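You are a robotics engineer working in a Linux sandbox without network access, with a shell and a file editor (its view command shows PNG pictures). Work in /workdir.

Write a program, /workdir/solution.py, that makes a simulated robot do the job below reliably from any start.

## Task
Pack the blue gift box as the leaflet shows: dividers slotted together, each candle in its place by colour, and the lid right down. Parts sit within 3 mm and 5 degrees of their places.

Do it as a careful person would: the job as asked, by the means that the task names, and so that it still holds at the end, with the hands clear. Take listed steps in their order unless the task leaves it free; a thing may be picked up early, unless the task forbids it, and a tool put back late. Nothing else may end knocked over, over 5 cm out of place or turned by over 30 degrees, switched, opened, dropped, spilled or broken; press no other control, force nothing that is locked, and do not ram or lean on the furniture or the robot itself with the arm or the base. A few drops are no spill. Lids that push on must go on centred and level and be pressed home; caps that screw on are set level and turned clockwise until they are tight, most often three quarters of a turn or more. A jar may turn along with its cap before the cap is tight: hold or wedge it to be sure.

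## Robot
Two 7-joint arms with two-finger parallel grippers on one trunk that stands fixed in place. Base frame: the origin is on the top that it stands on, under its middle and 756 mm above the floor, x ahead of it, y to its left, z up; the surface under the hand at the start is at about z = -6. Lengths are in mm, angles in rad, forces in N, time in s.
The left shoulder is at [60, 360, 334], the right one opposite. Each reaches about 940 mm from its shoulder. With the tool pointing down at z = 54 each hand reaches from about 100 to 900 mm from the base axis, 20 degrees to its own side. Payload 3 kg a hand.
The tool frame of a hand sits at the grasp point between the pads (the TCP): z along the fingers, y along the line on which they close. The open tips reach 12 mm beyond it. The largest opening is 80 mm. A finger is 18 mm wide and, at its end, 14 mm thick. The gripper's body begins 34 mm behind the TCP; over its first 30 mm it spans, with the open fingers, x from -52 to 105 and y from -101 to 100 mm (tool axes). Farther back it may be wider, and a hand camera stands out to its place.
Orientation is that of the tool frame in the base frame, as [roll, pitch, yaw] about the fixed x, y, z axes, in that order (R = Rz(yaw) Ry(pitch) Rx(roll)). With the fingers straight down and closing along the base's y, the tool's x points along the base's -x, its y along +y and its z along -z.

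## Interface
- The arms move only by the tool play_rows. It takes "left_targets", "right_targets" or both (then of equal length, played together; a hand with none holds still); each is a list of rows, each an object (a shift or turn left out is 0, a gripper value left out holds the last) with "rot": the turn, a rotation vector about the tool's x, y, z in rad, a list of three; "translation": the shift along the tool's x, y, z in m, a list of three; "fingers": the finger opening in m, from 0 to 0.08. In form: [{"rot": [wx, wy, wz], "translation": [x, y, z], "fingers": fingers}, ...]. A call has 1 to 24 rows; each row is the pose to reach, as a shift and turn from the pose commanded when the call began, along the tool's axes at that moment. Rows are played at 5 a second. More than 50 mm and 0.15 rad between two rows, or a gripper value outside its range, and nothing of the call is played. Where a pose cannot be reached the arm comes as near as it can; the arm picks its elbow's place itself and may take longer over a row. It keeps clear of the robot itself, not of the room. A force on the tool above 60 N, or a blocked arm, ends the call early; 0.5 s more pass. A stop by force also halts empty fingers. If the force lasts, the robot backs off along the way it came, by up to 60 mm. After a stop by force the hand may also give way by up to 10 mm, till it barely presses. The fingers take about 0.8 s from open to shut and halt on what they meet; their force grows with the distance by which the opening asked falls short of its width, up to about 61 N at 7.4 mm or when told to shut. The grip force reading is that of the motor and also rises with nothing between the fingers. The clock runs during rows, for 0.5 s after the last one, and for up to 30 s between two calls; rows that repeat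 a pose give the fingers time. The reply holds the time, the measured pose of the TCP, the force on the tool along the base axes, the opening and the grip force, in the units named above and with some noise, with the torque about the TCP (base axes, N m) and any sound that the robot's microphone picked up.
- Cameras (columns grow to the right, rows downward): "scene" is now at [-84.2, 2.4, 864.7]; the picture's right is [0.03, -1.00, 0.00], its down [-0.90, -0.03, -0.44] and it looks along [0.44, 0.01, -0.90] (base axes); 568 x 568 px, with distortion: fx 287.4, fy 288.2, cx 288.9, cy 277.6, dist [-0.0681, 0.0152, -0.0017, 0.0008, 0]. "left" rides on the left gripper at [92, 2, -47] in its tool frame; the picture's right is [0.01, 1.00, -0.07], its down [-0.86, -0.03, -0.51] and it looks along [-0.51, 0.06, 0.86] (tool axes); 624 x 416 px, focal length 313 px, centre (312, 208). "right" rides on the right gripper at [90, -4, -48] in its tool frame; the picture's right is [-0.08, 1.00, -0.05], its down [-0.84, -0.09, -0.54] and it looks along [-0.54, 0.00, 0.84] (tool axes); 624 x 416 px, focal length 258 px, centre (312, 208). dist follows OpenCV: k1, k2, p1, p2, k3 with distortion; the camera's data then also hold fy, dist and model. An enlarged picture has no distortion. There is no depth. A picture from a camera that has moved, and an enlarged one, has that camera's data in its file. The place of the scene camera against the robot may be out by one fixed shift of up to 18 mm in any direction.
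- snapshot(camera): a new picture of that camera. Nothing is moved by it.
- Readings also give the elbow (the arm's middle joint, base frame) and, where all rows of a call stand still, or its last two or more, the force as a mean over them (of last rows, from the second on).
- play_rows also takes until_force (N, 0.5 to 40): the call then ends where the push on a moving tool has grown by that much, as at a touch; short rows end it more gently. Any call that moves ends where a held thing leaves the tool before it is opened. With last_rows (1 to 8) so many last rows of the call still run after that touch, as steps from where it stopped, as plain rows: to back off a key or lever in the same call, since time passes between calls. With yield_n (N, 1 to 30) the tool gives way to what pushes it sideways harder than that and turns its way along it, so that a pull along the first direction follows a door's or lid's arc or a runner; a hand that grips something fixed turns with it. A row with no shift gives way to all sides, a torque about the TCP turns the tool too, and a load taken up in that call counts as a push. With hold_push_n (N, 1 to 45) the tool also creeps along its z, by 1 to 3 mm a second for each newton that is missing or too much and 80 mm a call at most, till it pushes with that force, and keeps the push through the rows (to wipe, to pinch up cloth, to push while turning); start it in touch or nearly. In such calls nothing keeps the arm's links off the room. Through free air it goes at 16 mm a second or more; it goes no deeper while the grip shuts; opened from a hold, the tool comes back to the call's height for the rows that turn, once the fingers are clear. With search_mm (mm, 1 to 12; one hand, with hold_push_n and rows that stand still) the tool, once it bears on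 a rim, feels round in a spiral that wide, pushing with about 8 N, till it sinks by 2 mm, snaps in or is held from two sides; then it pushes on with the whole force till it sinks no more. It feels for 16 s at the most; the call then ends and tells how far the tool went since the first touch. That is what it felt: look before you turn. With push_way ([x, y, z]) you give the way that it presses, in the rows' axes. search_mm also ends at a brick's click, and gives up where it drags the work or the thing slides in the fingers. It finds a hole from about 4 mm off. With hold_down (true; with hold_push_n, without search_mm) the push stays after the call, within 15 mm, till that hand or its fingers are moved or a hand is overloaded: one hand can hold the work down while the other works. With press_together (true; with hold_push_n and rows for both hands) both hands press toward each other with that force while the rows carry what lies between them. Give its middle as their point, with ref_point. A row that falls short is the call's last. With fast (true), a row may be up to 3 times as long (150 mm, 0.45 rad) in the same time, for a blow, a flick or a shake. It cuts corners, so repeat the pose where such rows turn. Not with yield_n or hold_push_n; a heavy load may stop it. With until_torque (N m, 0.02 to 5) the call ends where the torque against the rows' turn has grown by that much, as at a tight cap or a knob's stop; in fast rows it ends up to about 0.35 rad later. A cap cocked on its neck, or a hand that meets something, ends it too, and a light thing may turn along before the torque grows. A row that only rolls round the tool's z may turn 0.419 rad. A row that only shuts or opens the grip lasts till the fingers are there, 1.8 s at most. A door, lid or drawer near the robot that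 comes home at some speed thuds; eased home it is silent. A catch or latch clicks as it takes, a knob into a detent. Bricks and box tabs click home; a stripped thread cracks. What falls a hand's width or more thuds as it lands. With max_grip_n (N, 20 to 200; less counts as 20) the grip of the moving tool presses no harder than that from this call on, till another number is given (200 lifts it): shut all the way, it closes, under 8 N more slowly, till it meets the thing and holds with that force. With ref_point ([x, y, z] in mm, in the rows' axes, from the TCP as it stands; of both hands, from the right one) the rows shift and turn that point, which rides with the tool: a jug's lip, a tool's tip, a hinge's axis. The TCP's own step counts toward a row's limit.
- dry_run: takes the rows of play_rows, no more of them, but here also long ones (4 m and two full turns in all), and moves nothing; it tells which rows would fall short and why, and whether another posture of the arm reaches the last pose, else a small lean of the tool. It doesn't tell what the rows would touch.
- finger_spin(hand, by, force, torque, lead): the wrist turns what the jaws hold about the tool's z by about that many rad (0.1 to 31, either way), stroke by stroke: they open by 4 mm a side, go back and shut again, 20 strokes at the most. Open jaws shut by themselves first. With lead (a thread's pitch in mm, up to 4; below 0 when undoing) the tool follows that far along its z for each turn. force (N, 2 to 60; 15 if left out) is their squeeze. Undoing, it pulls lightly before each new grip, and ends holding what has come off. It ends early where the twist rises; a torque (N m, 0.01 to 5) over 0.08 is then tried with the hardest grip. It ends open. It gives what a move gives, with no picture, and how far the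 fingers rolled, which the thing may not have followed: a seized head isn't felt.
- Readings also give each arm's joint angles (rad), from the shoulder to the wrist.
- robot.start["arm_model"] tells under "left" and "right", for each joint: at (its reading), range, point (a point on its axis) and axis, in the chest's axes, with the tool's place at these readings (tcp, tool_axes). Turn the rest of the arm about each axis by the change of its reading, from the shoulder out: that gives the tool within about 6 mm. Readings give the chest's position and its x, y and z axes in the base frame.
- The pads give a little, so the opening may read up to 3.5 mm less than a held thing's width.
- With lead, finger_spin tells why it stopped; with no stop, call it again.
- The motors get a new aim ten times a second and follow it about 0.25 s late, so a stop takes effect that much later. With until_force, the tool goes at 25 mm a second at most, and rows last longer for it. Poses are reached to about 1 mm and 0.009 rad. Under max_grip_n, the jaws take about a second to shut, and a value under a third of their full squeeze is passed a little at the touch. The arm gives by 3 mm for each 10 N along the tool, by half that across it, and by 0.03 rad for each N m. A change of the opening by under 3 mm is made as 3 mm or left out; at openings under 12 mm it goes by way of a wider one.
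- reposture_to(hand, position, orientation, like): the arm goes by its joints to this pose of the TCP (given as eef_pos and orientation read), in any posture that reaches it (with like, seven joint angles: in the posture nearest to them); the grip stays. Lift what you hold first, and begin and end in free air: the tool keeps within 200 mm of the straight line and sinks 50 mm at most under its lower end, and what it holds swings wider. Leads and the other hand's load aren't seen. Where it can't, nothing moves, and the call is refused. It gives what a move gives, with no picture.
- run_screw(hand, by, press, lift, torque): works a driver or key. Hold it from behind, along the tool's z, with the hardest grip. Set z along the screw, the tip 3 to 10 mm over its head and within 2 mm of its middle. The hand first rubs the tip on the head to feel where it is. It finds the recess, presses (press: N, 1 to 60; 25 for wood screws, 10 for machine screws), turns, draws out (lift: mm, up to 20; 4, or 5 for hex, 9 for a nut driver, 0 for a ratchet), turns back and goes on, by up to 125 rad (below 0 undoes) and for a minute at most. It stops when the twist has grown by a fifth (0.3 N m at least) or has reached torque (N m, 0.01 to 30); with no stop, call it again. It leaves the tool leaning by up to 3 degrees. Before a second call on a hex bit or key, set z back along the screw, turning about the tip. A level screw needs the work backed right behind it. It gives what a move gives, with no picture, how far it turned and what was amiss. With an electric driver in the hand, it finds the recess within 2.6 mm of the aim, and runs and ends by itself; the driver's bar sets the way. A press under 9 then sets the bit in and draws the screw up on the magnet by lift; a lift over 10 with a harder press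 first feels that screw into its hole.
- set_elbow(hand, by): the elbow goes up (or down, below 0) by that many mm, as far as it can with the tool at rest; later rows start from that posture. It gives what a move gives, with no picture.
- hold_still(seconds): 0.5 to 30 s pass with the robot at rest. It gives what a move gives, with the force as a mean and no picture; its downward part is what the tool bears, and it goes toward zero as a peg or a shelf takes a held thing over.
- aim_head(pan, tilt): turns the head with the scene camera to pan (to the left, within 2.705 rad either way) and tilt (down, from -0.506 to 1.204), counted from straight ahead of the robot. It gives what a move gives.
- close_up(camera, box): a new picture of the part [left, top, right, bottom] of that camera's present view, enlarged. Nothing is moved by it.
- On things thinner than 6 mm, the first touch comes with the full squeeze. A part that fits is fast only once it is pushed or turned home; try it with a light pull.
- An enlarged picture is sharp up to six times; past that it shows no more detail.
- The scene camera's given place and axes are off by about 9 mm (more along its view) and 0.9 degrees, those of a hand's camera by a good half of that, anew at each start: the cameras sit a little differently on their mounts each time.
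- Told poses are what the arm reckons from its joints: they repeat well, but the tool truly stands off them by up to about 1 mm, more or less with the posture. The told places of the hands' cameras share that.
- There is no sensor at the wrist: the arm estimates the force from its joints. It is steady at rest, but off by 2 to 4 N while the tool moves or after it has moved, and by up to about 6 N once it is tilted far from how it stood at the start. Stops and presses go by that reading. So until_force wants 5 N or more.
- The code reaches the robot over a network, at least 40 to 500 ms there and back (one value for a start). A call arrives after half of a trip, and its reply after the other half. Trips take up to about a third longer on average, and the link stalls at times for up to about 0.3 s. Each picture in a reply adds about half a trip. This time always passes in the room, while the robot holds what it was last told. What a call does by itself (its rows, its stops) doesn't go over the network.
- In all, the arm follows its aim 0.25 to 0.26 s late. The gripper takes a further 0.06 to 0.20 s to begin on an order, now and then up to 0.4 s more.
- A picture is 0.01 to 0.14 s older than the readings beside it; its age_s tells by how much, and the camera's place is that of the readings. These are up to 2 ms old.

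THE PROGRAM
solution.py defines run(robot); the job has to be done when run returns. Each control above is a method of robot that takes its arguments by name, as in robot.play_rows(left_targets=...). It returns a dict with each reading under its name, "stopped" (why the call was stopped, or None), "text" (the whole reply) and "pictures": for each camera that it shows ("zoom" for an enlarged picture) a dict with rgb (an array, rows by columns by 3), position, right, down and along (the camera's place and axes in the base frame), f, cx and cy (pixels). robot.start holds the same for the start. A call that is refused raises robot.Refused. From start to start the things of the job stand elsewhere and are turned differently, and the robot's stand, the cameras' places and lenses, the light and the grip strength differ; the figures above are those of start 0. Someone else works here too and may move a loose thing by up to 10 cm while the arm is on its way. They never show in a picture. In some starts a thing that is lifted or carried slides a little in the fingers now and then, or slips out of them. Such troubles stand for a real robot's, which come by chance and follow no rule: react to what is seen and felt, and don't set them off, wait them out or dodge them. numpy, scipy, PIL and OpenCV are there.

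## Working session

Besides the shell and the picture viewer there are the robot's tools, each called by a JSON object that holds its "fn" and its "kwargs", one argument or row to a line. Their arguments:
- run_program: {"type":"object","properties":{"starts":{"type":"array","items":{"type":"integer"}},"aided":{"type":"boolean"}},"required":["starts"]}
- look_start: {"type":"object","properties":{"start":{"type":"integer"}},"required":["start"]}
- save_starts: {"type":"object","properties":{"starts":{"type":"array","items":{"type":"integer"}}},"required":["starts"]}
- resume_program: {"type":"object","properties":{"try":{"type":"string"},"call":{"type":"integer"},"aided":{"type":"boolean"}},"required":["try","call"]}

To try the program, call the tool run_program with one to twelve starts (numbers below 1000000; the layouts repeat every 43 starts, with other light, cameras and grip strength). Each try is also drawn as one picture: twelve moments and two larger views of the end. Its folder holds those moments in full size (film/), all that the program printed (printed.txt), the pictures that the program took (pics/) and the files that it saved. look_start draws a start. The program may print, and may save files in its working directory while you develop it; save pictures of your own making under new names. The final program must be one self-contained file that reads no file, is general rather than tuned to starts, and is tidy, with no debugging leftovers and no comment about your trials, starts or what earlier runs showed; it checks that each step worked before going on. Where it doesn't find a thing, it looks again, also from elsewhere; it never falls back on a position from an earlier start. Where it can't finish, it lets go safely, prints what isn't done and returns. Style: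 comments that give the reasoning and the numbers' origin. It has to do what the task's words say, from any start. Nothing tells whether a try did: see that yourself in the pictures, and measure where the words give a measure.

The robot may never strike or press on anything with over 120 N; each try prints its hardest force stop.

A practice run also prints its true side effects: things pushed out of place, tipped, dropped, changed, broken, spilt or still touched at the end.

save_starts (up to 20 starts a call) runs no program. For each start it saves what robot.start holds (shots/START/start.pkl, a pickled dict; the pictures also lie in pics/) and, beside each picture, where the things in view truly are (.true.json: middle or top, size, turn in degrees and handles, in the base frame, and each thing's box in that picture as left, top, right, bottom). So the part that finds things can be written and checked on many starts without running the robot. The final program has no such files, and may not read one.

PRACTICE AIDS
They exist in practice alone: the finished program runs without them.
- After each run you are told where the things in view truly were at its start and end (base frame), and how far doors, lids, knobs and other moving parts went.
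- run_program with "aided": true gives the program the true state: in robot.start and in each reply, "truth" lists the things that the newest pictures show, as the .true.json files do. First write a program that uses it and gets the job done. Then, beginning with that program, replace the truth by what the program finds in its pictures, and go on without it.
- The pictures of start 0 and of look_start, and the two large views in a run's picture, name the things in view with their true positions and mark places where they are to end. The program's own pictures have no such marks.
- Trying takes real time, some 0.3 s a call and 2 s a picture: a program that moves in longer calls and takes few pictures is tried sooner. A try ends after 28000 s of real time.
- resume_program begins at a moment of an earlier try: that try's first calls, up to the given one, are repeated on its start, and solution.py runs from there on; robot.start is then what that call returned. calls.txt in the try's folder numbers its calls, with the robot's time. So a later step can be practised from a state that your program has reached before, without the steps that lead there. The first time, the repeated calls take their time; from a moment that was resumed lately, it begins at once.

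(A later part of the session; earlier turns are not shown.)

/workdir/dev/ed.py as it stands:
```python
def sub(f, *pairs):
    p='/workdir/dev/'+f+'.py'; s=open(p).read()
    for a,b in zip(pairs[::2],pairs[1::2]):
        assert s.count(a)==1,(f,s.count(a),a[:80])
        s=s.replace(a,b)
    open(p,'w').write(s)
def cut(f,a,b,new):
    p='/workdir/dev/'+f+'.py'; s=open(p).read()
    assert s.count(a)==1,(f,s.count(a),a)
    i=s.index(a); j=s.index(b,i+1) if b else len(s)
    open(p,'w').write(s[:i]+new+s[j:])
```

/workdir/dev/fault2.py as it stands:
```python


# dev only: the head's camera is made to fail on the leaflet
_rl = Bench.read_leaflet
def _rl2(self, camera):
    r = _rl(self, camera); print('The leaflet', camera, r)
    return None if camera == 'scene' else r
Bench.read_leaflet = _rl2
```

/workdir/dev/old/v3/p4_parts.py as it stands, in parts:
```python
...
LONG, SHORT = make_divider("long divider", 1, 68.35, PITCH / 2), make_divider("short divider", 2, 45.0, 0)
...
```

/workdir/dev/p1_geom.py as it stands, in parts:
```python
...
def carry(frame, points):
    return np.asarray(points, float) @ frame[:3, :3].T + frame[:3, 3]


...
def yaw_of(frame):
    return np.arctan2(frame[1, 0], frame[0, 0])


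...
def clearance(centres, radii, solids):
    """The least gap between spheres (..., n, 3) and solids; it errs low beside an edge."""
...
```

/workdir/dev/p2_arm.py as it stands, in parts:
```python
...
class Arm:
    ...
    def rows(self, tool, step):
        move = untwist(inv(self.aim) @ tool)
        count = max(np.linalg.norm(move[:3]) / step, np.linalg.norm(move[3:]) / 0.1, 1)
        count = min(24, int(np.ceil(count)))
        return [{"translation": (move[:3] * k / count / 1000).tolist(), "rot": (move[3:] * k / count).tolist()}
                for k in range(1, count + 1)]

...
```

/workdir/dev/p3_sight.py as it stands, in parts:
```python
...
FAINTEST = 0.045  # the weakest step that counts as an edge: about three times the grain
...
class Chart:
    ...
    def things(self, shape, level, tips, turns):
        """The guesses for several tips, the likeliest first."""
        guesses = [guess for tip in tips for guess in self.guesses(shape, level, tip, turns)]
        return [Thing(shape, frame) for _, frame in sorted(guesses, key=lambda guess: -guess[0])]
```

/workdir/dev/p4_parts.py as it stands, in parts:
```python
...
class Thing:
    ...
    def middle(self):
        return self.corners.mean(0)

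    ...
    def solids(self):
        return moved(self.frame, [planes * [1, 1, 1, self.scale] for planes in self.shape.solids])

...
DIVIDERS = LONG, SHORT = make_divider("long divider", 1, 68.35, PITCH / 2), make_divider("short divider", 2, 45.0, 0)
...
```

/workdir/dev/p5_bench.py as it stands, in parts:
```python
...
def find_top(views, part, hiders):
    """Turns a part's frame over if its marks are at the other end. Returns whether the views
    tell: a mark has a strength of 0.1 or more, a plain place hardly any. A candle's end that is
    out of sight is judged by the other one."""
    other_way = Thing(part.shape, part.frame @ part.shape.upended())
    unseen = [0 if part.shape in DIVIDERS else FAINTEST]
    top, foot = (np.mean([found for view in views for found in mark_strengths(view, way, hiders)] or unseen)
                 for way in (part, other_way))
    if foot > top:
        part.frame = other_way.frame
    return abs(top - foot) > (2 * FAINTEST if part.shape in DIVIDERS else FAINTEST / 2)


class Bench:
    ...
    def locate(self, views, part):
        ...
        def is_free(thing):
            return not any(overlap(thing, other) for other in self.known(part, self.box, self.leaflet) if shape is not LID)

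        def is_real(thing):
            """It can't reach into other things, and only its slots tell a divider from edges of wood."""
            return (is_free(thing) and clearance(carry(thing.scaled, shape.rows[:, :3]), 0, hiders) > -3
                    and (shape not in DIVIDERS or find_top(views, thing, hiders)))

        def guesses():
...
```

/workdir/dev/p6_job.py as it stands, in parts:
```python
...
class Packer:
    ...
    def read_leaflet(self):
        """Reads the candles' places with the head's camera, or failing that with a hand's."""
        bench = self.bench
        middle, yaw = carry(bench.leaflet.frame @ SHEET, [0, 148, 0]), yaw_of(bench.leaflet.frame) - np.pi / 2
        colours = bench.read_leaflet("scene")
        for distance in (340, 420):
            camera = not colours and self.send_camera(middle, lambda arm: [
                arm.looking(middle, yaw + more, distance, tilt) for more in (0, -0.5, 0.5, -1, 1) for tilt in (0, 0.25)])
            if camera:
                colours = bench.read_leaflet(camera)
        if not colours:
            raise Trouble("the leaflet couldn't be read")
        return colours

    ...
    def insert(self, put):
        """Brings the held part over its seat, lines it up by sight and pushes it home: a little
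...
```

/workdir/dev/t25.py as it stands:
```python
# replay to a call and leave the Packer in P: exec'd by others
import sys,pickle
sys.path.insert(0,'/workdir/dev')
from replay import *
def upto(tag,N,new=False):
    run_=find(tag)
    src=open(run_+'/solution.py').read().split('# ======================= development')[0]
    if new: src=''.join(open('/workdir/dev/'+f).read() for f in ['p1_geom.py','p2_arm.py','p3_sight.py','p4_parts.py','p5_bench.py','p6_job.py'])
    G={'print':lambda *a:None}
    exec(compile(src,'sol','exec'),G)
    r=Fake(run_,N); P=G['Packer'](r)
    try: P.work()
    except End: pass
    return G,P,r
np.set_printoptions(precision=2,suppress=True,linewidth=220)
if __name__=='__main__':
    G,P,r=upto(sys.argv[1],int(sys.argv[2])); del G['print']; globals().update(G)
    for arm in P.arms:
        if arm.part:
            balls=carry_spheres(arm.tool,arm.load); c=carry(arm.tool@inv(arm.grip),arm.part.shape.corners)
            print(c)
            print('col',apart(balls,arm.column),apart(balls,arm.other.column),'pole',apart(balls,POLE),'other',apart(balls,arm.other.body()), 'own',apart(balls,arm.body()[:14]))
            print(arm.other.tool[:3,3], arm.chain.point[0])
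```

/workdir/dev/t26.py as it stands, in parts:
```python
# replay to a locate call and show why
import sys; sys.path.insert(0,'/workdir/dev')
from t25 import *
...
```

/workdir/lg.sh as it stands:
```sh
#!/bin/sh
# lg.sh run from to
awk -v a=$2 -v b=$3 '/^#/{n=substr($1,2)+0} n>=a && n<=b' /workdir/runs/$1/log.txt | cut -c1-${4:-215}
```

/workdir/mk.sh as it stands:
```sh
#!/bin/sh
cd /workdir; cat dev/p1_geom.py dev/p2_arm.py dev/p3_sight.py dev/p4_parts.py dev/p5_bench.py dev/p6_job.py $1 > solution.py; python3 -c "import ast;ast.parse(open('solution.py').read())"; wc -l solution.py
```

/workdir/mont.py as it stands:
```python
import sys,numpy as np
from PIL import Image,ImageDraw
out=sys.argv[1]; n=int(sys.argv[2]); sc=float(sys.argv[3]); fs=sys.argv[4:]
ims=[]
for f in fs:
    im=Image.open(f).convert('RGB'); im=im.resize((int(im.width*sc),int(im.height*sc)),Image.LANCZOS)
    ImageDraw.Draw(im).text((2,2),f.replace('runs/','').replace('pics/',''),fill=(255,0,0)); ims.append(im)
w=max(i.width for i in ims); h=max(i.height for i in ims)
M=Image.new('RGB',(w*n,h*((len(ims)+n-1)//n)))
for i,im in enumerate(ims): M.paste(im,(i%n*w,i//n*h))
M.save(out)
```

```bash
cd /workdir && ./lg.sh 035_start1 127 260 200 | head -40; echo; ./lg.sh 035_start9 98 320 200 | head -60
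```

```text
#139 t253 locate  -> 3 views short divider@[390.  42.  39.] 0.63 z-axis [-0.45  0.73 -0.51] ERR[  7.6 -10.1  23.2] tilt 0
#139 t253 find short divider@[382.  52.  91.] -> None
#145 t266 locate  -> 3 views short divider@[390.  42.  39.] 0.00 z-axis [-0.45  0.73 -0.51] ERR[  7.6 -10.1  23.2] tilt 0
Setback: the short divider isn't where it was.
#151 t284 locate  -> 3 views short divider@[390.  42.   6.] 0.00 z-axis [-0.45  0.73 -0.51] ERR[  7.6 -10.1  -9.5] tilt 0
#161 t299 overview [200 330] -> None
#166 t310 overview [ 200 -330] -> None
#168 t313 overview [330  60] -> None
#171 t319 overview [330 -60] -> None
#174 t324 overview [480 380] -> None
#178 t330 overview [ 480 -380] -> None
#180 t335 overview [130 100] -> None
#183 t343 overview [ 130 -100] -> None
#186 t349 overview [300 520] -> None
#188 t351 overview [ 300 -520] -> None
#188 t351 search  -> box@[395.  32.  15.] 0.91; rack@[319. 319.  14.] 1.00; lid@[ 450. -268.   30.] 0.86; leaflet@[ 642. -337.  132.] 0.96; long divider@[395.  31.  16.] 0.75; short divider@[390.  42.
#194 t362 locate  -> 3 views short divider@[349.  17.  13.] 0.00 z-axis [-0. -0.  1.] ERR[-33.3 -35.2  -2.7] tilt 0
#207 t392 locate  -> 3 views short divider@[569. -13.  13.] 0.00 z-axis [-0. -0.  1.] ERR[161.1 -23.5  -2.7] tilt 0
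#215 t413 locate  -> 3 views short divider@[ 465. -170.    9.] 0.00 z-axis [ 0.04 -1.    0.  ] ERR[  56.5 -181.2   -6.8] tilt 0
#222 t434 locate  -> 3 views short divider@[395.  32.  34.] 0.00 z-axis [ 0. -0.  1.] ERR[ 12.9 -20.4  18.3] tilt 0
#230 t452 locate  -> 3 views short divider@[319. 319.  35.] 0.00 z-axis [-0. -0.  1.] ERR[-63.4 266.9  19.3] tilt 0
#230 t452 find short divider@[390.  42.  39.] !! the short divider wasn't found
Setback: the short divider wasn't found.
#238 t473 locate  -> 3 views short divider@[400.  26.  36.] 0.58 z-axis [ 0.5  -0.8  -0.33] ERR[-8.5 15.  20.3] tilt 0
#238 t473 find short divider@[390.  42.   6.] -> None
#244 t486 locate  -> 3 views short divider@[399.  26.  34.] 0.63 z-axis [-0.52  0.84  0.15] ERR[-8.8 15.2 17.7] tilt 0
#244 t486 fetch  -> short divider@[399.  26.  34.] left d0.7 c0.7(9 deg) w32 / NONE
#247 t494 sight left short divider@[399.  26.  34.] True -> inf ERR[-8.8 15.2 17.7] tilt 0
Setback: the short divider isn't where it was.
#256 t512 locate  -> 3 views short divider@[399.  26.   1.] 0.00 z-axis [-0.52  0.84  0.15] ERR[ -8.8  15.2 -15. ] tilt 0

#112 t184 locate  -> 3 views short divider@[391. 185.  11.] 0.00 z-axis [ 0. -0.  1.] ERR[-0.   0.2 -2.8] tilt 0
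#120 t198 overview [200 330] -> None
#124 t203 overview [ 200 -330] -> None
#126 t206 overview [330  60] -> None
#130 t212 overview [330 -60] -> None
#135 t220 overview [480 380] -> None
#137 t223 overview [ 480 -380] -> None
#141 t229 overview [130 100] -> None
#144 t236 overview [ 130 -100] -> None
#147 t241 overview [300 520] -> None
#149 t243 overview [ 300 -520] -> None
#149 t243 search  -> box@[411. 175.  13.] 0.78; rack@[298. 424.  13.] 1.00; lid@[ 395. -153.   28.] 0.87; leaflet@[ 586. -213.  129.] 0.97; long divider@[411. 175.  13.] 0.75; short divider@[298. 424.
#156 t256 locate  -> 3 views short divider@[396. 191.  11.] 0.00 z-axis [ 0. -0.  1.] ERR[ 4.8  6.3 -2.8] tilt 0
#170 t282 locate  -> 3 views short divider@[451. -85.   8.] 0.00 z-axis [ 1.   -0.05  0.  ] ERR[  59.6 -270.2   -5.9] tilt 0
#176 t300 locate  -> 3 views short divider@[229. -73.   8.] 0.00 z-axis [ 0.99 -0.11 -0.  ] ERR[-161.9 -258.    -5.9] tilt 0
#183 t327 locate  -> 3 views short divider@[395. 191.  46.] 0.59 z-axis [-0.15 -0.36 -0.92] ERR[ 3.8  6.4 31.7] tilt 0
#183 t327 find short divider@[391. 185.  88.] -> None
#189 t343 locate  -> 3 views short divider@[376. 192.  31.] 0.60 z-axis [-0.88  0.44  0.2 ] ERR[-15.    6.8  17. ] tilt 0
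#189 t343 fetch  -> short divider@[376. 192.  31.] left d0.6 c1.1(11 deg) w30 / NONE
#192 t350 sight left short divider@[376. 192.  31.] True -> 0.60 ERR[-14.7   6.6  17. ] tilt 0
#195 t353 sight left short divider@[376. 192.  31.] False -> 0.24 ERR[-14.5   6.5  17. ] tilt 0
Setback: the short divider isn't in the fingers.
#209 t383 locate  -> 3 views short divider@[376. 192.   1.] 0.00 z-axis [-0.87  0.45  0.2 ] ERR[  1.5   1.5 -13.3] tilt 2
#217 t399 overview [200 330] -> None
#221 t405 overview [ 200 -330] -> None
#223 t408 overview [330  60] -> None
#227 t415 overview [330 -60] -> None
#232 t422 overview [480 380] -> None
#234 t425 overview [ 480 -380] -> None
#238 t431 overview [130 100] -> None
#241 t438 overview [ 130 -100] -> None
#244 t443 overview [300 520] -> None
#246 t445 overview [ 300 -520] -> None
#246 t445 search  -> box@[393. 177.  13.] 0.88; rack@[298. 424.  13.] 1.00; lid@[ 395. -153.   28.] 0.87; leaflet@[ 586. -213.  129.] 0.97; long divider@[393. 177.  13.] 0.75; short divider@[298. 424.
#252 t458 locate  -> 3 views short divider@[374. 189.  11.] 0.00 z-axis [0. 0. 1.] ERR[-1.1 -0.7 -2.8] tilt 2
#261 t480 locate  -> 3 views short divider@[409. 164.  11.] 0.00 z-axis [ 0. -0.  1.] ERR[ 33.7 -26.   -2.8] tilt 2
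#270 t502 locate  -> 3 views short divider@[436. -85.   8.] 0.00 z-axis [ 0.99 -0.1   0.  ] ERR[  61.2 -274.9   -5.9] tilt 2
#279 t523 locate  -> 3 views short divider@[393. 177.  32.] 0.00 z-axis [-0.  0.  1.] ERR[ 18.2 -13.5  18. ] tilt 2
#285 t542 locate  -> 3 views short divider@[298. 424.  33.] 0.00 z-axis [-0. -0.  1.] ERR[ 0.1 -0.1  9.3] tilt 0
#285 t542 find short divider@[376. 192.  31.] !! the short divider wasn't found
Setback: the short divider wasn't found.
#285 t542 fetch  -> short divider@[298. 424.  24.] left d2.7 c3.1(23 deg) w2 / left d2.7 c2.0(23 deg) w2
#291 t557 sight left short divider@[298. 424.  24.] True -> 0.75 ERR[-0.   0.6  0.4] tilt 0
#294 t560 sight left short divider@[298. 425.  24.] False -> 0.72 ERR[-0.6  0.9  0.5] tilt 0
#304 t573 measure_held  -> short divider box [393.4 176.3  -3.3  -0.   -0.  -36.2] grip [-13.1  -0.   38.   -0.   22.8  -0.1] sup (0.94,0.86,0.74,0.70) gap 1.6 right ERR[ 0.3  0.2 -0.2] tilt 0
#307 t576 measure_held  -> short divider box [393.5 176.2  -3.3  -0.   -0.  -36.2] grip [-13.5   0.   36.9  -0.   25.   -0.1] sup (0.83,0.83,0.74,0.64) gap 1.6 right ERR[0.2 0.2 0.9] tilt 0
#312 t588 lower  -> 31.4 F[ 1.3 -1.1  0.7]
Setback: the short divider caught on an edge.
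#318 t596 measure_held  -> short divider box [393.4 176.3  -3.4  -0.   -0.  -36.2] grip [-13.8  -0.3  38.6   0.2  22.7  -0. ] sup (0.93,0.87,0.82,0.77) gap 1.6 right ERR[-0.5 -0.2  0.3] tilt 3
```

```bash
cd /workdir && ls runs/035_start1/r1[3-5]*.jpg runs/035_start9/r1[01]*.jpg runs/035_start11/r1[4-9]*.jpg | tr '\n' ' '; python3 mont.py /tmp/m.png 3 0.8 runs/035_start1/r135.jpg runs/035_start1/r137.jpg runs/035_start1/r139.jpg runs/035_start9/r10[5-9].jpg runs/035_start9/r11[0-2].jpg runs/035_start11/r14[4-9].jpg runs/035_start11/r151.jpg
```

```text
runs/035_start1/r135.jpg runs/035_start1/r137.jpg runs/035_start1/r139.jpg runs/035_start1/r141.jpg runs/035_start1/r143.jpg runs/035_start1/r145.jpg runs/035_start1/r147.jpg runs/035_start1/r149.jpg runs/035_start1/r151.jpg runs/035_start1/r154.jpg runs/035_start1/r155.jpg runs/035_start1/r156.jpg runs/035_start1/r157.jpg runs/035_start11/r147.jpg runs/035_start11/r149.jpg runs/035_start11/r151.jpg runs/035_start11/r153.jpg runs/035_start11/r155.jpg runs/035_start11/r157.jpg runs/035_start11/r159.jpg runs/035_start11/r161.jpg runs/035_start11/r163.jpg runs/035_start11/r165.jpg runs/035_start11/r168.jpg runs/035_start11/r171.jpg runs/035_start11/r177.jpg runs/035_start11/r180.jpg runs/035_start11/r189.jpg runs/035_start11/r190.jpg runs/035_start11/r194.jpg runs/035_start11/r199.jpg runs/035_start9/r108.jpg runs/035_start9/r110.jpg runs/035_start9/r112.jpg runs/035_start9/r115.jpg runs/035_start9/r116.jpg runs/035_start9/r117.jpg runs/035_start9/r118.jpg 
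```

View /tmp/m.png

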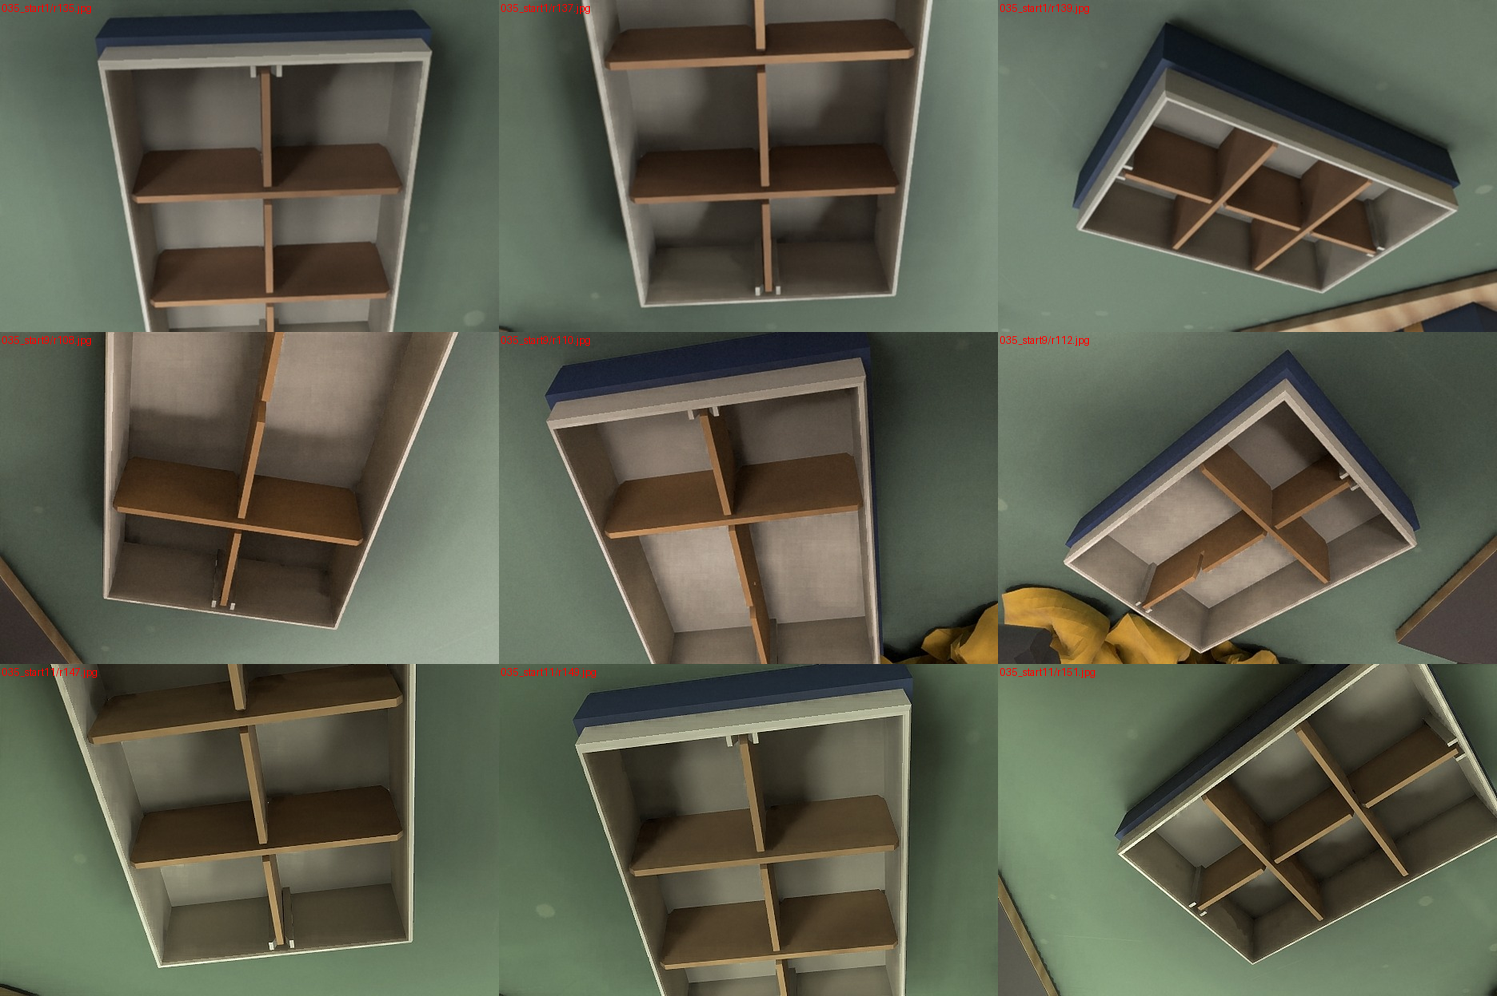

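```bash
cd /workdir && python3 - <<'EOF'
import sys; sys.path.insert(0,'/workdir/dev')
from ed import *
sub('p5_bench',
'''    if foot > top:
        part.frame = other_way.frame
    return abs(top - foot) > (2 * FAINTEST if part.shape in DIVIDERS else FAINTEST / 2)
''',
'''    told = abs(top - foot) > (2 * FAINTEST if part.shape in DIVIDERS else FAINTEST / 2)
    if not told and part.shape is SHORT and abs(part.frame[2, 2]) > 0.9 and clearance(part.middle[None] - 10 * Z, 1, hiders) < 0:
        top, foot, told = part.upright, other_way.upright, True  # it is astride the long one, which fills its slot
    if foot > top:
        part.frame = other_way.frame
    return told
''',
'''            """It can't reach into other things, and only its slots tell a divider from edges of wood."""
            return (is_free(thing) and clearance(carry(thing.scaled, shape.rows[:, :3]), 0, hiders) > -3
                    and (shape not in DIVIDERS or find_top(views, thing, hiders)))
''',
'''            """It can't reach into other things. Only its slots tell a divider from edges of wood,
            and only its place from the box's walls."""
            if shape in DIVIDERS and (clearance(thing.middle[None], 3, self.box.solids[1:]) < 0 or not find_top(views, thing, hiders)):
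                return False
            return is_free(thing) and clearance(carry(thing.scaled, shape.rows[:, :3]), 0, hiders) > -3
''')
EOF
./mk.sh; cat dev/t26.py; ls runs/035_start*/loc*.pkl | head -40 | tr '\n' ' '
```

```text
2241 solution.py
# replay to a locate call and show why
import sys; sys.path.insert(0,'/workdir/dev')
from t25 import *
run_=find(sys.argv[1]); N=int(sys.argv[2])
exec(compile(open(run_+'/solution.py').read().split('# ======================= development')[0],'sol','exec'))
_S={}; exec(open(run_+'/solution.py').read().split('# dev only')[1].split('\n',1)[1]) if '# dev only' in open(run_+'/solution.py').read() else 0
r=Fake(run_); old=Bench.locate
def draw(b,views,things,name,hid):
    ims=[]
    for v in views:
        im=np.ascontiguousarray(np.uint8(np.clip(np.exp(v.log)-25,0,255))[...,::-1])
        for t in things:
            near=max(.7,1.2*v.grain(t.middle)); tr=trace(v,t,hid,2*near)
            if len(tr[0]):
              for p,ok in zip(v.project(carry(t.scaled,tr[0])),tr[3]&(abs(misses(v,t,tr))<near)): cv2.circle(im,tuple(int(x) for x in np.round(p*8)),8,(0,255,0) if ok else (0,0,255),-1,cv2.LINE_AA,3)
        ims.append(im[:,100:-100])
    cv2.imwrite(name,np.hstack(ims))
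def loc(self,views,part):
    if r.i<N: return old(self,views,part)
    hid=self.hiders(part); t=Thing(part.shape,part.frame)
    print('start',t.middle,support(views,t,hid),[support([v],t,hid) for v in views])
    print(fit([views[0]],t,hid,6,0.1),t.middle,t.frame[:3,2]); print(fit(views,t,hid,8,0.2),t.middle,t.frame[:3,2],[o.shape.name for o in self.known(part,self.box,self.leaflet) if overlap(t,o)],clearance(carry(t.scaled,t.shape.rows[:,:3]),0,hid))
    t=Thing(part.shape,part.frame); print('direct',fit(views,t,hid,4,0.05),t.middle,t.frame[:3,2],[o.shape.name for o in self.known(part,self.box,self.leaflet) if overlap(t,o)])
    for v in views:
        for c,s in t.shape.patches.items():
            s=carry(t.scaled,s); print(likeness(v.colours(s),c),v.shows(s,hid))
    draw(self,views,[t],'/workdir/m%d.png'%N,hid); raise End()
Bench.locate=loc
try: run(r)
except End: pass
runs/035_start1/loc139.pkl runs/035_start1/loc145.pkl runs/035_start1/loc151.pkl runs/035_start1/loc194.pkl runs/035_start1/loc207.pkl runs/035_start1/loc215.pkl runs/035_start1/loc222.pkl runs/035_start1/loc230.pkl runs/035_start1/loc238.pkl runs/035_start1/loc244.pkl runs/035_start1/loc256.pkl runs/035_start1/loc299.pkl runs/035_start1/loc305.pkl runs/035_start1/loc315.pkl runs/035_start1/loc324.pkl runs/035_start1/loc330.pkl runs/035_start1/loc338.pkl runs/035_start1/loc381.pkl runs/035_start1/loc387.pkl runs/035_start1/loc393.pkl runs/035_start1/loc436.pkl runs/035_start1/loc443.pkl runs/035_start1/loc453.pkl runs/035_start1/loc462.pkl runs/035_start1/loc468.pkl runs/035_start1/loc474.pkl runs/035_start1/loc480.pkl runs/035_start1/loc486.pkl runs/035_start1/loc529.pkl runs/035_start1/loc536.pkl runs/035_start1/loc546.pkl runs/035_start1/loc555.pkl runs/035_start1/loc561.pkl runs/035_start1/loc567.pkl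 runs/035_start1/loc573.pkl runs/035_start1/loc579.pkl runs/035_start1/loc622.pkl runs/035_start1/loc628.pkl runs/035_start1/loc636.pkl runs/035_start1/loc679.pkl 
```

```bash
cd /workdir && python3 mont.py /tmp/m.png 3 0.8 runs/035_start13/o047.jpg runs/035_start13/o049.jpg runs/035_start13/o051.jpg runs/035_start1/o047.jpg runs/035_start1/o049.jpg runs/035_start3/o045.jpg; ./lg.sh 035_start3 40 56 200
```

```text
#44 t74 search  -> box@[414.  16.   8.] 0.79; rack@[329. 320.   8.] 0.94; lid@[ 461. -242.   13.] 0.84; leaflet@[ 653. -285.  124.] 0.99; long divider@[ 0.  0. 15.] 0.00; short divider@[-0.  0. 15.] 0
#45 t74 read_leaflet scene -> (yellow,cream,purple,purple,cream,yellow)
The leaflet scene ['yellow', 'cream', 'purple', 'purple', 'cream', 'yellow']
Setback: the leaflet couldn't be read.
#53 t80 search  -> box@[414.  16.   8.] 0.79; rack@[329. 320.   8.] 0.94; lid@[ 461. -242.   13.] 0.84; leaflet@[ 653. -285.  124.] 0.99; long divider@[ 0.  0. 15.] 0.00; short divider@[-0.  0. 15.] 0
#54 t80 read_leaflet scene -> (yellow,cream,purple,purple,cream,yellow)
The leaflet scene ['yellow', 'cream', 'purple', 'purple', 'cream', 'yellow']
Setback: the leaflet couldn't be read.
```

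View /tmp/m.png

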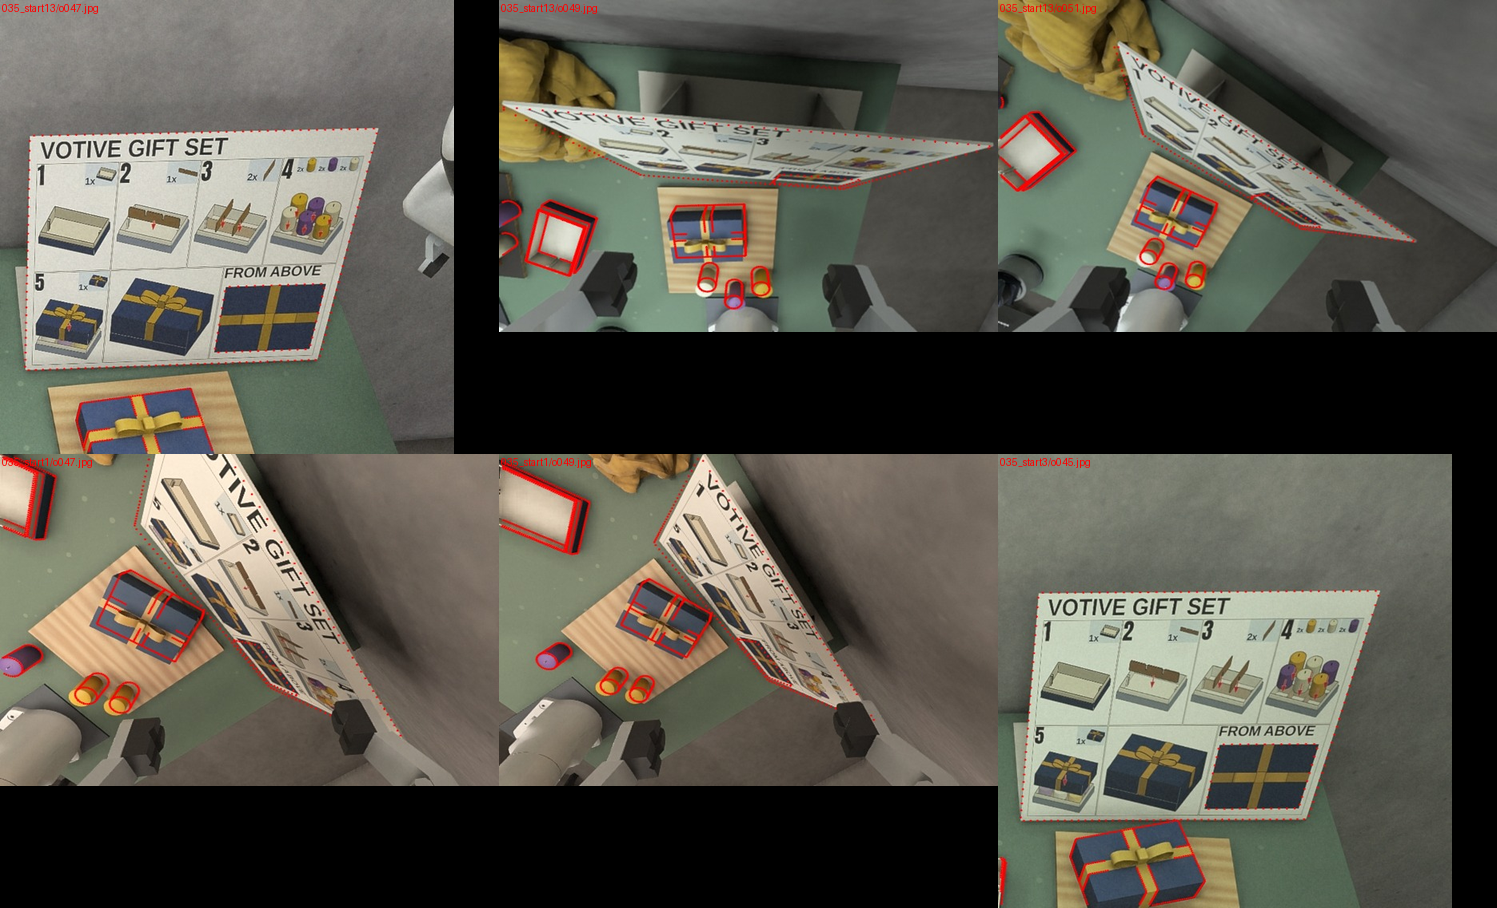

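```bash
cd /workdir && python3 - <<'EOF'
import sys; sys.path.insert(0,'/workdir/dev')
from ed import *
sub('p6_job', 'yaw_of(bench.leaflet.frame) - np.pi / 2', 'yaw_of(bench.leaflet.frame) + np.pi / 2', 'for tilt in (0, 0.25)])', 'for tilt in (-0.3, 0)])')
EOF
./mk.sh "dev/dbg.py dev/fault1.py dev/fault2.py"
```

```text
2384 solution.py
```

{"fn": "run_program", "kwargs": {
  "starts": [1,3,9,11,13],
  "aided": true
}}

```text
start 1: the program ran to its end; ended at 246 s after 150 calls; force stops 0; side effects: none; picture: runs/036_start1/film.png
truly, at the start (base frame, mm): gift box middle [394.0, 32.0, 15.0], turned -58.0 degrees; long divider middle [273.0, 316.0, 27.0], turned 94.0 degrees; short divider middle [318.0, 319.0, 27.0], turned 94.0 degrees; short divider middle [363.0, 322.0, 27.0], turned 94.0 degrees; purple votive middle [195.0, -197.0, 26.0], turned -137.0 degrees; cream votive middle [485.0, 259.0, 37.0], turned -37.0 degrees; yellow votive middle [285.0, -371.0, 37.0], turned -137.0 degrees; yellow votive middle [249.0, -317.0, 37.0], turned -3.0 degrees; cream votive middle [443.0, 234.0, 37.0], turned -136.0 degrees; purple votive middle [367.0, 194.0, 37.0], turned -94.0 degrees; gift box lid middle [450.0, -268.0, 40.0], turned 114.0 degrees; gift box leaflet middle [646.0, -338.0, 129.0], turned -88.0 degrees; yellow t-shirt middle [634.0, 63.0, 42.0], its own corners (two of the hem, then the upper outer ends) [[535.0, 102.0, -2.0], [567.0, 85.0, -2.0], [539.0, 20.0, 27.0], [540.0, 34.0, 1.0]], the middle of its top edge [694.0, 44.0, 75.0], 12% lying open; lid board middle [380.0, -287.0, 2.0], turned -88.0 degrees; divider board middle [358.0, 321.0, 8.0], turned -86.0 degrees
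truly, at the end (base frame, mm): gift box middle [395.0, 32.0, 15.0], turned -58.0 degrees; long divider middle [395.0, 32.0, 16.0], turned 122.0 degrees; short divider middle [382.0, 53.0, 16.0], turned 32.0 degrees; short divider middle [408.0, 11.0, 16.0], turned 32.0 degrees; purple votive middle [195.0, -197.0, 26.0], turned -137.0 degrees; cream votive middle [485.0, 259.0, 37.0], turned -37.0 degrees; yellow votive middle [285.0, -371.0, 37.0], turned -137.0 degrees; yellow votive middle [249.0, -317.0, 37.0], turned -3.0 degrees; cream votive middle [443.0, 234.0, 37.0], turned -136.0 degrees; purple votive middle [367.0, 194.0, 37.0], turned -94.0 degrees; gift box lid middle [450.0, -268.0, 40.0], turned 114.0 degrees; divider board middle [358.0, 321.0, 8.0], turned -86.0 degrees; lid board middle [380.0, -287.0, 2.0], turned -88.0 degrees; gift box leaflet middle [646.0, -338.0, 129.0], turned -88.0 degrees
#45 The leaflet scene ['yellow', 'cream', 'purple', 'purple', 'cream', 'yellow']
#47 The leaflet right ['yellow', 'cream', 'purple', 'purple', 'cream', 'yellow']
#129 The FAULT short divider 2 47 box
#133 Setback: the held thing left the tool.
#150 Done: the box is packed and shut.
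#150 END calls 150 sim 246 s cpu 28 s mem 278

start 3: the program ran to its end; ended at 249 s after 146 calls; force stops 0; side effects: none; picture: runs/036_start3/film.png
truly, at the start (base frame, mm): gift box middle [414.0, 16.0, 8.0], turned -94.0 degrees; long divider middle [285.0, 322.0, 20.0], turned 90.0 degrees; short divider middle [329.0, 322.0, 20.0], turned 90.0 degrees; short divider middle [373.0, 322.0, 20.0], turned 90.0 degrees; purple votive middle [402.0, 215.0, 30.0], turned -38.0 degrees; cream votive middle [349.0, 445.0, 30.0], turned 84.0 degrees; yellow votive middle [274.0, -362.0, 30.0], turned -151.0 degrees; yellow votive middle [213.0, -148.0, 19.0], turned 110.0 degrees; cream votive middle [213.0, -227.0, 19.0], turned -63.0 degrees; purple votive middle [434.0, 423.0, 30.0], turned 147.0 degrees; gift box lid middle [454.0, -239.0, 33.0], turned -74.0 degrees; gift box leaflet middle [657.0, -286.0, 123.0], turned -86.0 degrees; yellow t-shirt middle [630.0, 114.0, 37.0], its own corners (two of the hem, then the upper outer ends) [[530.0, 149.0, -8.0], [562.0, 133.0, -8.0], [536.0, 68.0, 21.0], [537.0, 82.0, -5.0]], the middle of its top edge [690.0, 97.0, 69.0], 12% lying open; lid board middle [390.0, -261.0, -4.0], turned -89.0 degrees; divider board middle [368.0, 322.0, 2.0], turned -90.0 degrees
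truly, at the end (base frame, mm): gift box middle [415.0, 16.0, 8.0], turned -94.0 degrees; long divider middle [415.0, 16.0, 9.0], turned 86.0 degrees; short divider middle [417.0, 40.0, 9.0], turned 176.0 degrees; short divider middle [413.0, -7.0, 9.0], turned -4.0 degrees; purple votive middle [402.0, 215.0, 30.0], turned -38.0 degrees; cream votive middle [348.0, 445.0, 30.0], turned 84.0 degrees; yellow votive middle [274.0, -362.0, 30.0], turned -151.0 degrees; yellow votive middle [213.0, -148.0, 19.0], turned 110.0 degrees; cream votive middle [213.0, -227.0, 19.0], turned -63.0 degrees; purple votive middle [434.0, 423.0, 30.0], turned 147.0 degrees; gift box lid middle [454.0, -239.0, 33.0], turned -74.0 degrees; divider board middle [368.0, 322.0, 2.0], turned -90.0 degrees; lid board middle [390.0, -261.0, -4.0], turned -89.0 degrees
#45 The leaflet scene ['yellow', 'cream', 'purple', 'purple', 'cream', 'yellow']
#47 The leaflet right ['yellow', 'cream', 'purple', 'purple', 'cream', 'yellow']
#94 The FAULT short divider 1 76 box
#98 Setback: the held thing left the tool.
#146 Done: the box is packed and shut.
#146 END calls 146 sim 249 s cpu 34 s mem 263

start 9: the program ran to its end; ended at 261 s after 156 calls; force stops 0; side effects: none; picture: runs/036_start9/film.png
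truly, at the start (base frame, mm): gift box middle [411.0, 175.0, 13.0], turned 153.0 degrees; long divider middle [256.0, 425.0, 24.0], turned 89.0 degrees; short divider middle [298.0, 424.0, 24.0], turned 89.0 degrees; short divider middle [340.0, 423.0, 24.0], turned 89.0 degrees; purple votive middle [283.0, -97.0, 34.0], turned 16.0 degrees; cream votive middle [492.0, 456.0, 23.0], turned 92.0 degrees; yellow votive middle [398.0, 514.0, 33.0], turned 83.0 degrees; yellow votive middle [158.0, -67.0, 23.0], turned -101.0 degrees; cream votive middle [197.0, -254.0, 34.0], turned 78.0 degrees; purple votive middle [402.0, 419.0, 33.0], turned 4.0 degrees; gift box lid middle [395.0, -153.0, 38.0], turned 119.0 degrees; gift box leaflet middle [588.0, -212.0, 129.0], turned -92.0 degrees; lid board middle [330.0, -169.0, 2.0], turned -93.0 degrees; yellow t-shirt middle [613.0, 159.0, 42.0], its own corners (two of the hem, then the upper outer ends) [[517.0, 206.0, -2.0], [548.0, 186.0, -3.0], [514.0, 124.0, 26.0], [516.0, 138.0, 0.0]], the middle of its top edge [670.0, 135.0, 75.0], 12% lying open; divider board middle [335.0, 423.0, 7.0], turned -91.0 degrees
truly, at the end (base frame, mm): gift box middle [411.0, 175.0, 13.0], turned 153.0 degrees; long divider middle [411.0, 175.0, 14.0], turned -27.0 degrees; short divider middle [390.0, 185.0, 14.0], turned 63.0 degrees; short divider middle [430.0, 164.0, 14.0], turned -117.0 degrees; purple votive middle [283.0, -97.0, 34.0], turned 16.0 degrees; cream votive middle [492.0, 456.0, 23.0], turned 92.0 degrees; yellow votive middle [398.0, 514.0, 33.0], turned 83.0 degrees; yellow votive middle [158.0, -67.0, 23.0], turned -101.0 degrees; cream votive middle [197.0, -254.0, 34.0], turned 78.0 degrees;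 purple votive middle [402.0, 419.0, 33.0], turned 4.0 degrees; gift box lid middle [395.0, -153.0, 38.0], turned 119.0 degrees; divider board middle [335.0, 423.0, 7.0], turned -91.0 degrees
#51 The leaflet scene ['yellow', 'cream', 'purple', 'purple', 'cream', 'yellow']
#54 The leaflet right ['yellow', 'cream', 'purple', 'purple', 'cream', 'yellow']
#99 The FAULT short divider 1 70 box
#103 Setback: the held thing left the tool.
#156 Done: the box is packed and shut.
#156 END calls 156 sim 261 s cpu 32 s mem 283

start 11: the program ran to its end; ended at 506 s after 284 calls; force stops 0; side effects: none; picture: runs/036_start11/film.png
truly, at the start (base frame, mm): gift box middle [430.0, -74.0, 16.0], turned -50.0 degrees; long divider middle [269.0, 215.0, 28.0], turned 94.0 degrees; short divider middle [313.0, 217.0, 28.0], turned 94.0 degrees; short divider middle [357.0, 220.0, 28.0], turned 94.0 degrees; cream votive middle [483.0, 335.0, 37.0], turned -15.0 degrees; purple votive middle [438.0, 225.0, 38.0], turned 109.0 degrees; yellow votive middle [301.0, -457.0, 37.0], turned 16.0 degrees; yellow votive middle [282.0, -299.0, 37.0], turned -90.0 degrees; purple votive middle [365.0, 116.0, 38.0], turned -170.0 degrees; cream votive middle [274.0, -238.0, 37.0], turned 115.0 degrees; gift box lid middle [465.0, -336.0, 41.0], turned -114.0 degrees; gift box leaflet middle [673.0, -368.0, 131.0], turned -84.0 degrees; lid board middle [409.0, -345.0, 3.0], turned -85.0 degrees; yellow t-shirt middle [634.0, 31.0, 44.0], its own corners (two of the hem, then the upper outer ends) [[532.0, 63.0, 0.0], [565.0, 48.0, 0.0], [541.0, -18.0, 29.0], [541.0, -5.0, 2.0]], the middle of its top edge [694.0, 15.0, 77.0], 12% lying open; divider board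 middle [352.0, 220.0, 9.0], turned -86.0 degrees
truly, at the end (base frame, mm): gift box middle [430.0, -74.0, 16.0], turned -50.0 degrees; long divider middle [430.0, -74.0, 17.0], turned 130.0 degrees; short divider middle [446.0, -92.0, 17.0], turned 41.0 degrees; short divider middle [415.0, -56.0, 17.0], turned 40.0 degrees; cream votive middle [483.0, 335.0, 37.0], turned -15.0 degrees; purple votive middle [438.0, 225.0, 38.0], turned 109.0 degrees; yellow votive middle [301.0, -457.0, 37.0], turned 16.0 degrees; yellow votive middle [282.0, -299.0, 37.0], turned -90.0 degrees; purple votive middle [365.0, 116.0, 38.0], turned -170.0 degrees; cream votive middle [274.0, -238.0, 37.0], turned 115.0 degrees; gift box lid middle [465.0, -336.0, 41.0], turned -114.0 degrees; lid board middle [409.0, -345.0, 3.0], turned -85.0 degrees; divider board middle [352.0, 220.0, 9.0], turned -86.0 degrees
#51 The leaflet scene ['yellow', 'purple', 'cream', 'cream', 'purple', 'yellow']
#53 The leaflet right ['yellow', 'purple', 'cream', 'cream', 'purple', 'yellow']
#135 The FAULT short divider 2 60 box
#139 Setback: the held thing left the tool.
#198 Setback: the short divider caught on an edge.
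#214 Setback: the short divider caught on an edge.
#284 Done: the box is packed and shut.
#284 END calls 284 sim 506 s cpu 69 s mem 278

start 13: the program ran to its end; ended at 254 s after 158 calls; force stops 0; side effects: none; picture: runs/036_start13/film.png
truly, at the start (base frame, mm): gift box middle [343.0, 52.0, 12.0], turned 155.0 degrees; long divider middle [298.0, 288.0, 24.0], turned 81.0 degrees; short divider middle [341.0, 281.0, 24.0], turned 81.0 degrees; short divider middle [385.0, 275.0, 24.0], turned 81.0 degrees; cream votive middle [243.0, -270.0, 34.0], turned -45.0 degrees; purple votive middle [202.0, -343.0, 34.0], turned 164.0 degrees; yellow votive middle [515.0, 359.0, 34.0], turned -25.0 degrees; yellow votive middle [241.0, -404.0, 34.0], turned -114.0 degrees; purple votive middle [415.0, 146.0, 34.0], turned 22.0 degrees; cream votive middle [336.0, 176.0, 34.0], turned -123.0 degrees; gift box lid middle [366.0, -279.0, 38.0], turned -88.0 degrees; yellow t-shirt middle [630.0, 14.0, 41.0], its own corners (two of the hem, then the upper outer ends) [[534.0, 60.0, -4.0], [565.0, 41.0, -4.0], [531.0, -22.0, 25.0], [534.0, -8.0, -1.0]], the middle of its top edge [688.0, -10.0, 73.0], 12% lying open; gift box leaflet middle [589.0, -364.0, 127.0], turned -94.0 degrees; divider board middle [380.0, 276.0, 6.0], turned -99.0 degrees; lid board middle [326.0, -301.0, 0.0], turned -90.0 degrees
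truly, at the end (base frame, mm): gift box middle [343.0, 53.0, 12.0], turned 154.0 degrees; long divider middle [343.0, 53.0, 13.0], turned 154.0 degrees; short divider middle [322.0, 63.0, 13.0], turned 65.0 degrees; short divider middle [365.0, 43.0, 13.0], turned 65.0 degrees; cream votive middle [243.0, -270.0, 34.0], turned -45.0 degrees; purple votive middle [202.0, -343.0, 34.0], turned 164.0 degrees; yellow votive middle [515.0, 359.0, 34.0], turned -25.0 degrees; yellow votive middle [241.0, -404.0, 34.0], turned -114.0 degrees; purple votive middle [415.0, 146.0, 34.0], turned 22.0 degrees; cream votive middle [336.0, 176.0, 34.0], turned -123.0 degrees; gift box lid middle [366.0, -279.0, 38.0], turned -88.0 degrees; lid board middle [326.0, -301.0, 0.0], turned -90.0 degrees; gift box leaflet middle [589.0, -364.0, 127.0], turned -94.0 degrees; divider board middle [380.0, 276.0, 6.0], turned -99.0 degrees
#47 The leaflet scene ['yellow', 'purple', 'cream', 'cream', 'purple', 'yellow']
#49 The leaflet right ['yellow', 'purple', 'cream', 'cream', 'purple', 'yellow']
#133 The FAULT short divider 2 45 box
#137 Setback: the held thing left the tool.
#158 Done: the box is packed and shut.
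#158 END calls 158 sim 254 s cpu 30 s mem 275
```

```bash
cd /workdir && ./lg.sh 036_start11 135 290 210 | head -50
```

```text
#149 t236 locate  -> 3 views short divider@[445. -93.  14.] 0.87 z-axis [-0.01  0.01 -1.  ] ERR[-0.9  0.6 -3.1] tilt 0
#149 t236 find short divider@[445. -92.  91.] -> None
#155 t253 locate  -> 3 views short divider@[445. -93.  14.] 0.93 z-axis [-0.01  0.02 -1.  ] ERR[-0.8  0.8 -2.6] tilt 0
#155 t253 fetch  -> short divider@[445. -93.  14.] right d1.1 c1.0(1 deg) w2 / NONE
#158 t258 sight right short divider@[445. -93.  14.] True -> 0.00 ERR[-0.8  0.8 -2.6] tilt 0
#161 t261 sight right short divider@[445. -93.  14.] False -> 0.00 ERR[-0.8  0.8 -2.6] tilt 0
#166 t270 exchange  -> short divider@[445. -93. 110.] right d0.0 c1.4(67 deg) w2 / left d0.6 c2.4(113 deg) w2
#174 t281 measure_held  -> short divider box [429.5 -74.1  -1.4  -0.    0.  -49.8] grip [ 27.5  -0.7  -5.6 179.9   0.6   0.4] sup (None,0.87,0.90,0.09) gap 2.0 right ERR[0.7 0.1 0.1] tilt 67
#178 t290 measure_held  -> short divider box [429.3 -74.2  -1.3  -0.    0.  -49.8] grip [ 27.5  -0.7  -5.5 179.9   0.7   0.7] sup (None,0.87,0.94,0.09) gap 2.0 right ERR[ 0.6 -0.8  0.1] tilt 67
#184 t307 hand_over R(right 1.4 o18) R(left 2.4 o18) -> None
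#192 t320 measure_held  -> short divider box [429.7 -74.3  -1.   -0.    0.  -49.8] grip [-15.1  -0.4  27.3  -0.1   0.8  -0. ] sup (0.93,0.87,0.78,0.83) gap 2.0 right ERR[-0.2  0.2  0.2] tilt 180
#195 t323 measure_held  -> short divider box [429.8 -74.2  -0.8  -0.    0.  -49.8] grip [-14.7  -0.4  27.4  -0.1   1.   -0. ] sup (0.95,0.85,0.62,0.67) gap 2.0 right ERR[-0.9  0.6  0.2] tilt 179
#198 t334 lower  -> 14.8 F[-0.9  1.5 -1. ]
Setback: the short divider caught on an edge.
#204 t346 measure_held  -> short divider box [430.1 -74.4  -1.3  -0.    0.  -49.9] grip [-15.9   0.1  26.8  -0.2  -1.9  -0. ] sup (0.85,0.89,0.72,0.76) gap 2.0 right ERR[0.1 0.8 0.7] tilt 177
#207 t349 measure_held  -> short divider box [430.1 -74.6  -1.4  -0.    0.  -49.9] grip [-15.1   0.1  27.5  -0.4  -2.8  -0. ] sup (0.83,0.89,0.67,0.80) gap 2.0 right ERR[-0.3 -0.6 -0.6] tilt 180
#214 t360 lower  -> 15.0 F[-1.1 -0.1  0.5]
Setback: the short divider caught on an edge.
#215 t363 exchange  -> short divider@[445. -92. 109.] NONE
#216 t363 clearings short divider@[445. -92. 109.] -> ([ 208.  -100.    -1.3],[256.  -12.   -1.3],[ 144.  -180.    -1.3],[ 300.  -140.    -1.3])
#220 t372 lower  -> 1.0 F[0.1 1.3 2.8]
#223 t378 set_down left -> None
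#232 t399 locate  -> 3 views short divider@[ 299. -141.   15.] 0.91 z-axis [ 0.  0. -1.] ERR[-0.6 -0.7  0.8] tilt 179
#232 t399 fetch  -> short divider@[ 299. -141.   15.] left d0.6 c0.7(0 deg) w2 / NONE
#238 t413 sight left short divider@[ 299. -141.   15.] True -> 0.00 ERR[-0.6 -0.7  0.8] tilt 179
#241 t417 sight left short divider@[ 299. -141.   15.] False -> 0.00 ERR[-0.6 -0.7  0.8] tilt 179
#246 t426 exchange  -> short divider@[ 299. -141.  109.] left d0.0 c2.3(113 deg) w2 / right d1.1 c1.7(67 deg) w2
#253 t436 measure_held  -> short divider box [429.7 -74.3  -1.3  -0.    0.  -49.9] grip [ -14.6   -0.    -0.9 -179.6   -0.5    0.9] sup (None,0.93,0.81,0.11) gap 2.0 left ERR[-0.1 -1.   0.8] tilt 67
#257 t443 measure_held  -> short divider box [429.6 -74.1  -1.3  -0.    0.  -49.9] grip [ -14.6    0.1   -1.2 -179.6   -0.5    0. ] sup (None,0.90,0.86,0.11) gap 2.0 left ERR[-0.1 -0.8  0.9] tilt 67
#263 t459 hand_over R(left 2.3 o18) R(right 1.7 o18) -> None
#270 t471 measure_held  -> short divider box [429.4 -74.4  -1.   -0.    0.  -49.9] grip [26.9 -0.1 29.3 -0.2 -0.5  0. ] sup (0.87,0.84,0.86,0.51) gap 2.0 left ERR[-0.4 -0.2  1.4] tilt 2
#273 t479 measure_held  -> short divider box [429.2 -74.1  -1.1  -0.    0.  -49.9] grip [26.6  0.3 30.9 -0.  -1.9  0. ] sup (0.92,0.80,0.85,0.66) gap 2.0 left ERR[-0.9 -0.   0.2] tilt 2
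#277 t492 lower  -> -0.4 F[-3.7 -0.8 11. ]
#282 t498 miss  -> 0.45 ERR[-0.7  0.6  0.7] tilt 0 sup (0.93,0.62)
Done: the box is packed and shut.
END calls 284 sim 506 s cpu 69 s mem 278
```

```bash
cd /workdir && python3 - <<'EOF'
import sys; sys.path.insert(0,'/workdir/dev')
from ed import *
sub('p5_bench',
'''    if not told and part.shape is SHORT and abs(part.frame[2, 2]) > 0.9 and clearance(part.middle[None] - 10 * Z, 1, hiders) < 0:
        top, foot, told = part.upright, other_way.upright, True  # it is astride the long one, which fills its slot
''',
'''    if part.shape is SHORT and abs(part.frame[2, 2]) > 0.9:
        # Astride the long divider its slot is filled. On its head it would sink only to its middle.
        if clearance(part.middle[None] + (4 if told else -10) * Z, 1, hiders) < 0:
            top, foot, told = part.upright, other_way.upright, True
''')
EOF
./mk.sh dev/dbg.py
```

```text
2347 solution.py
```

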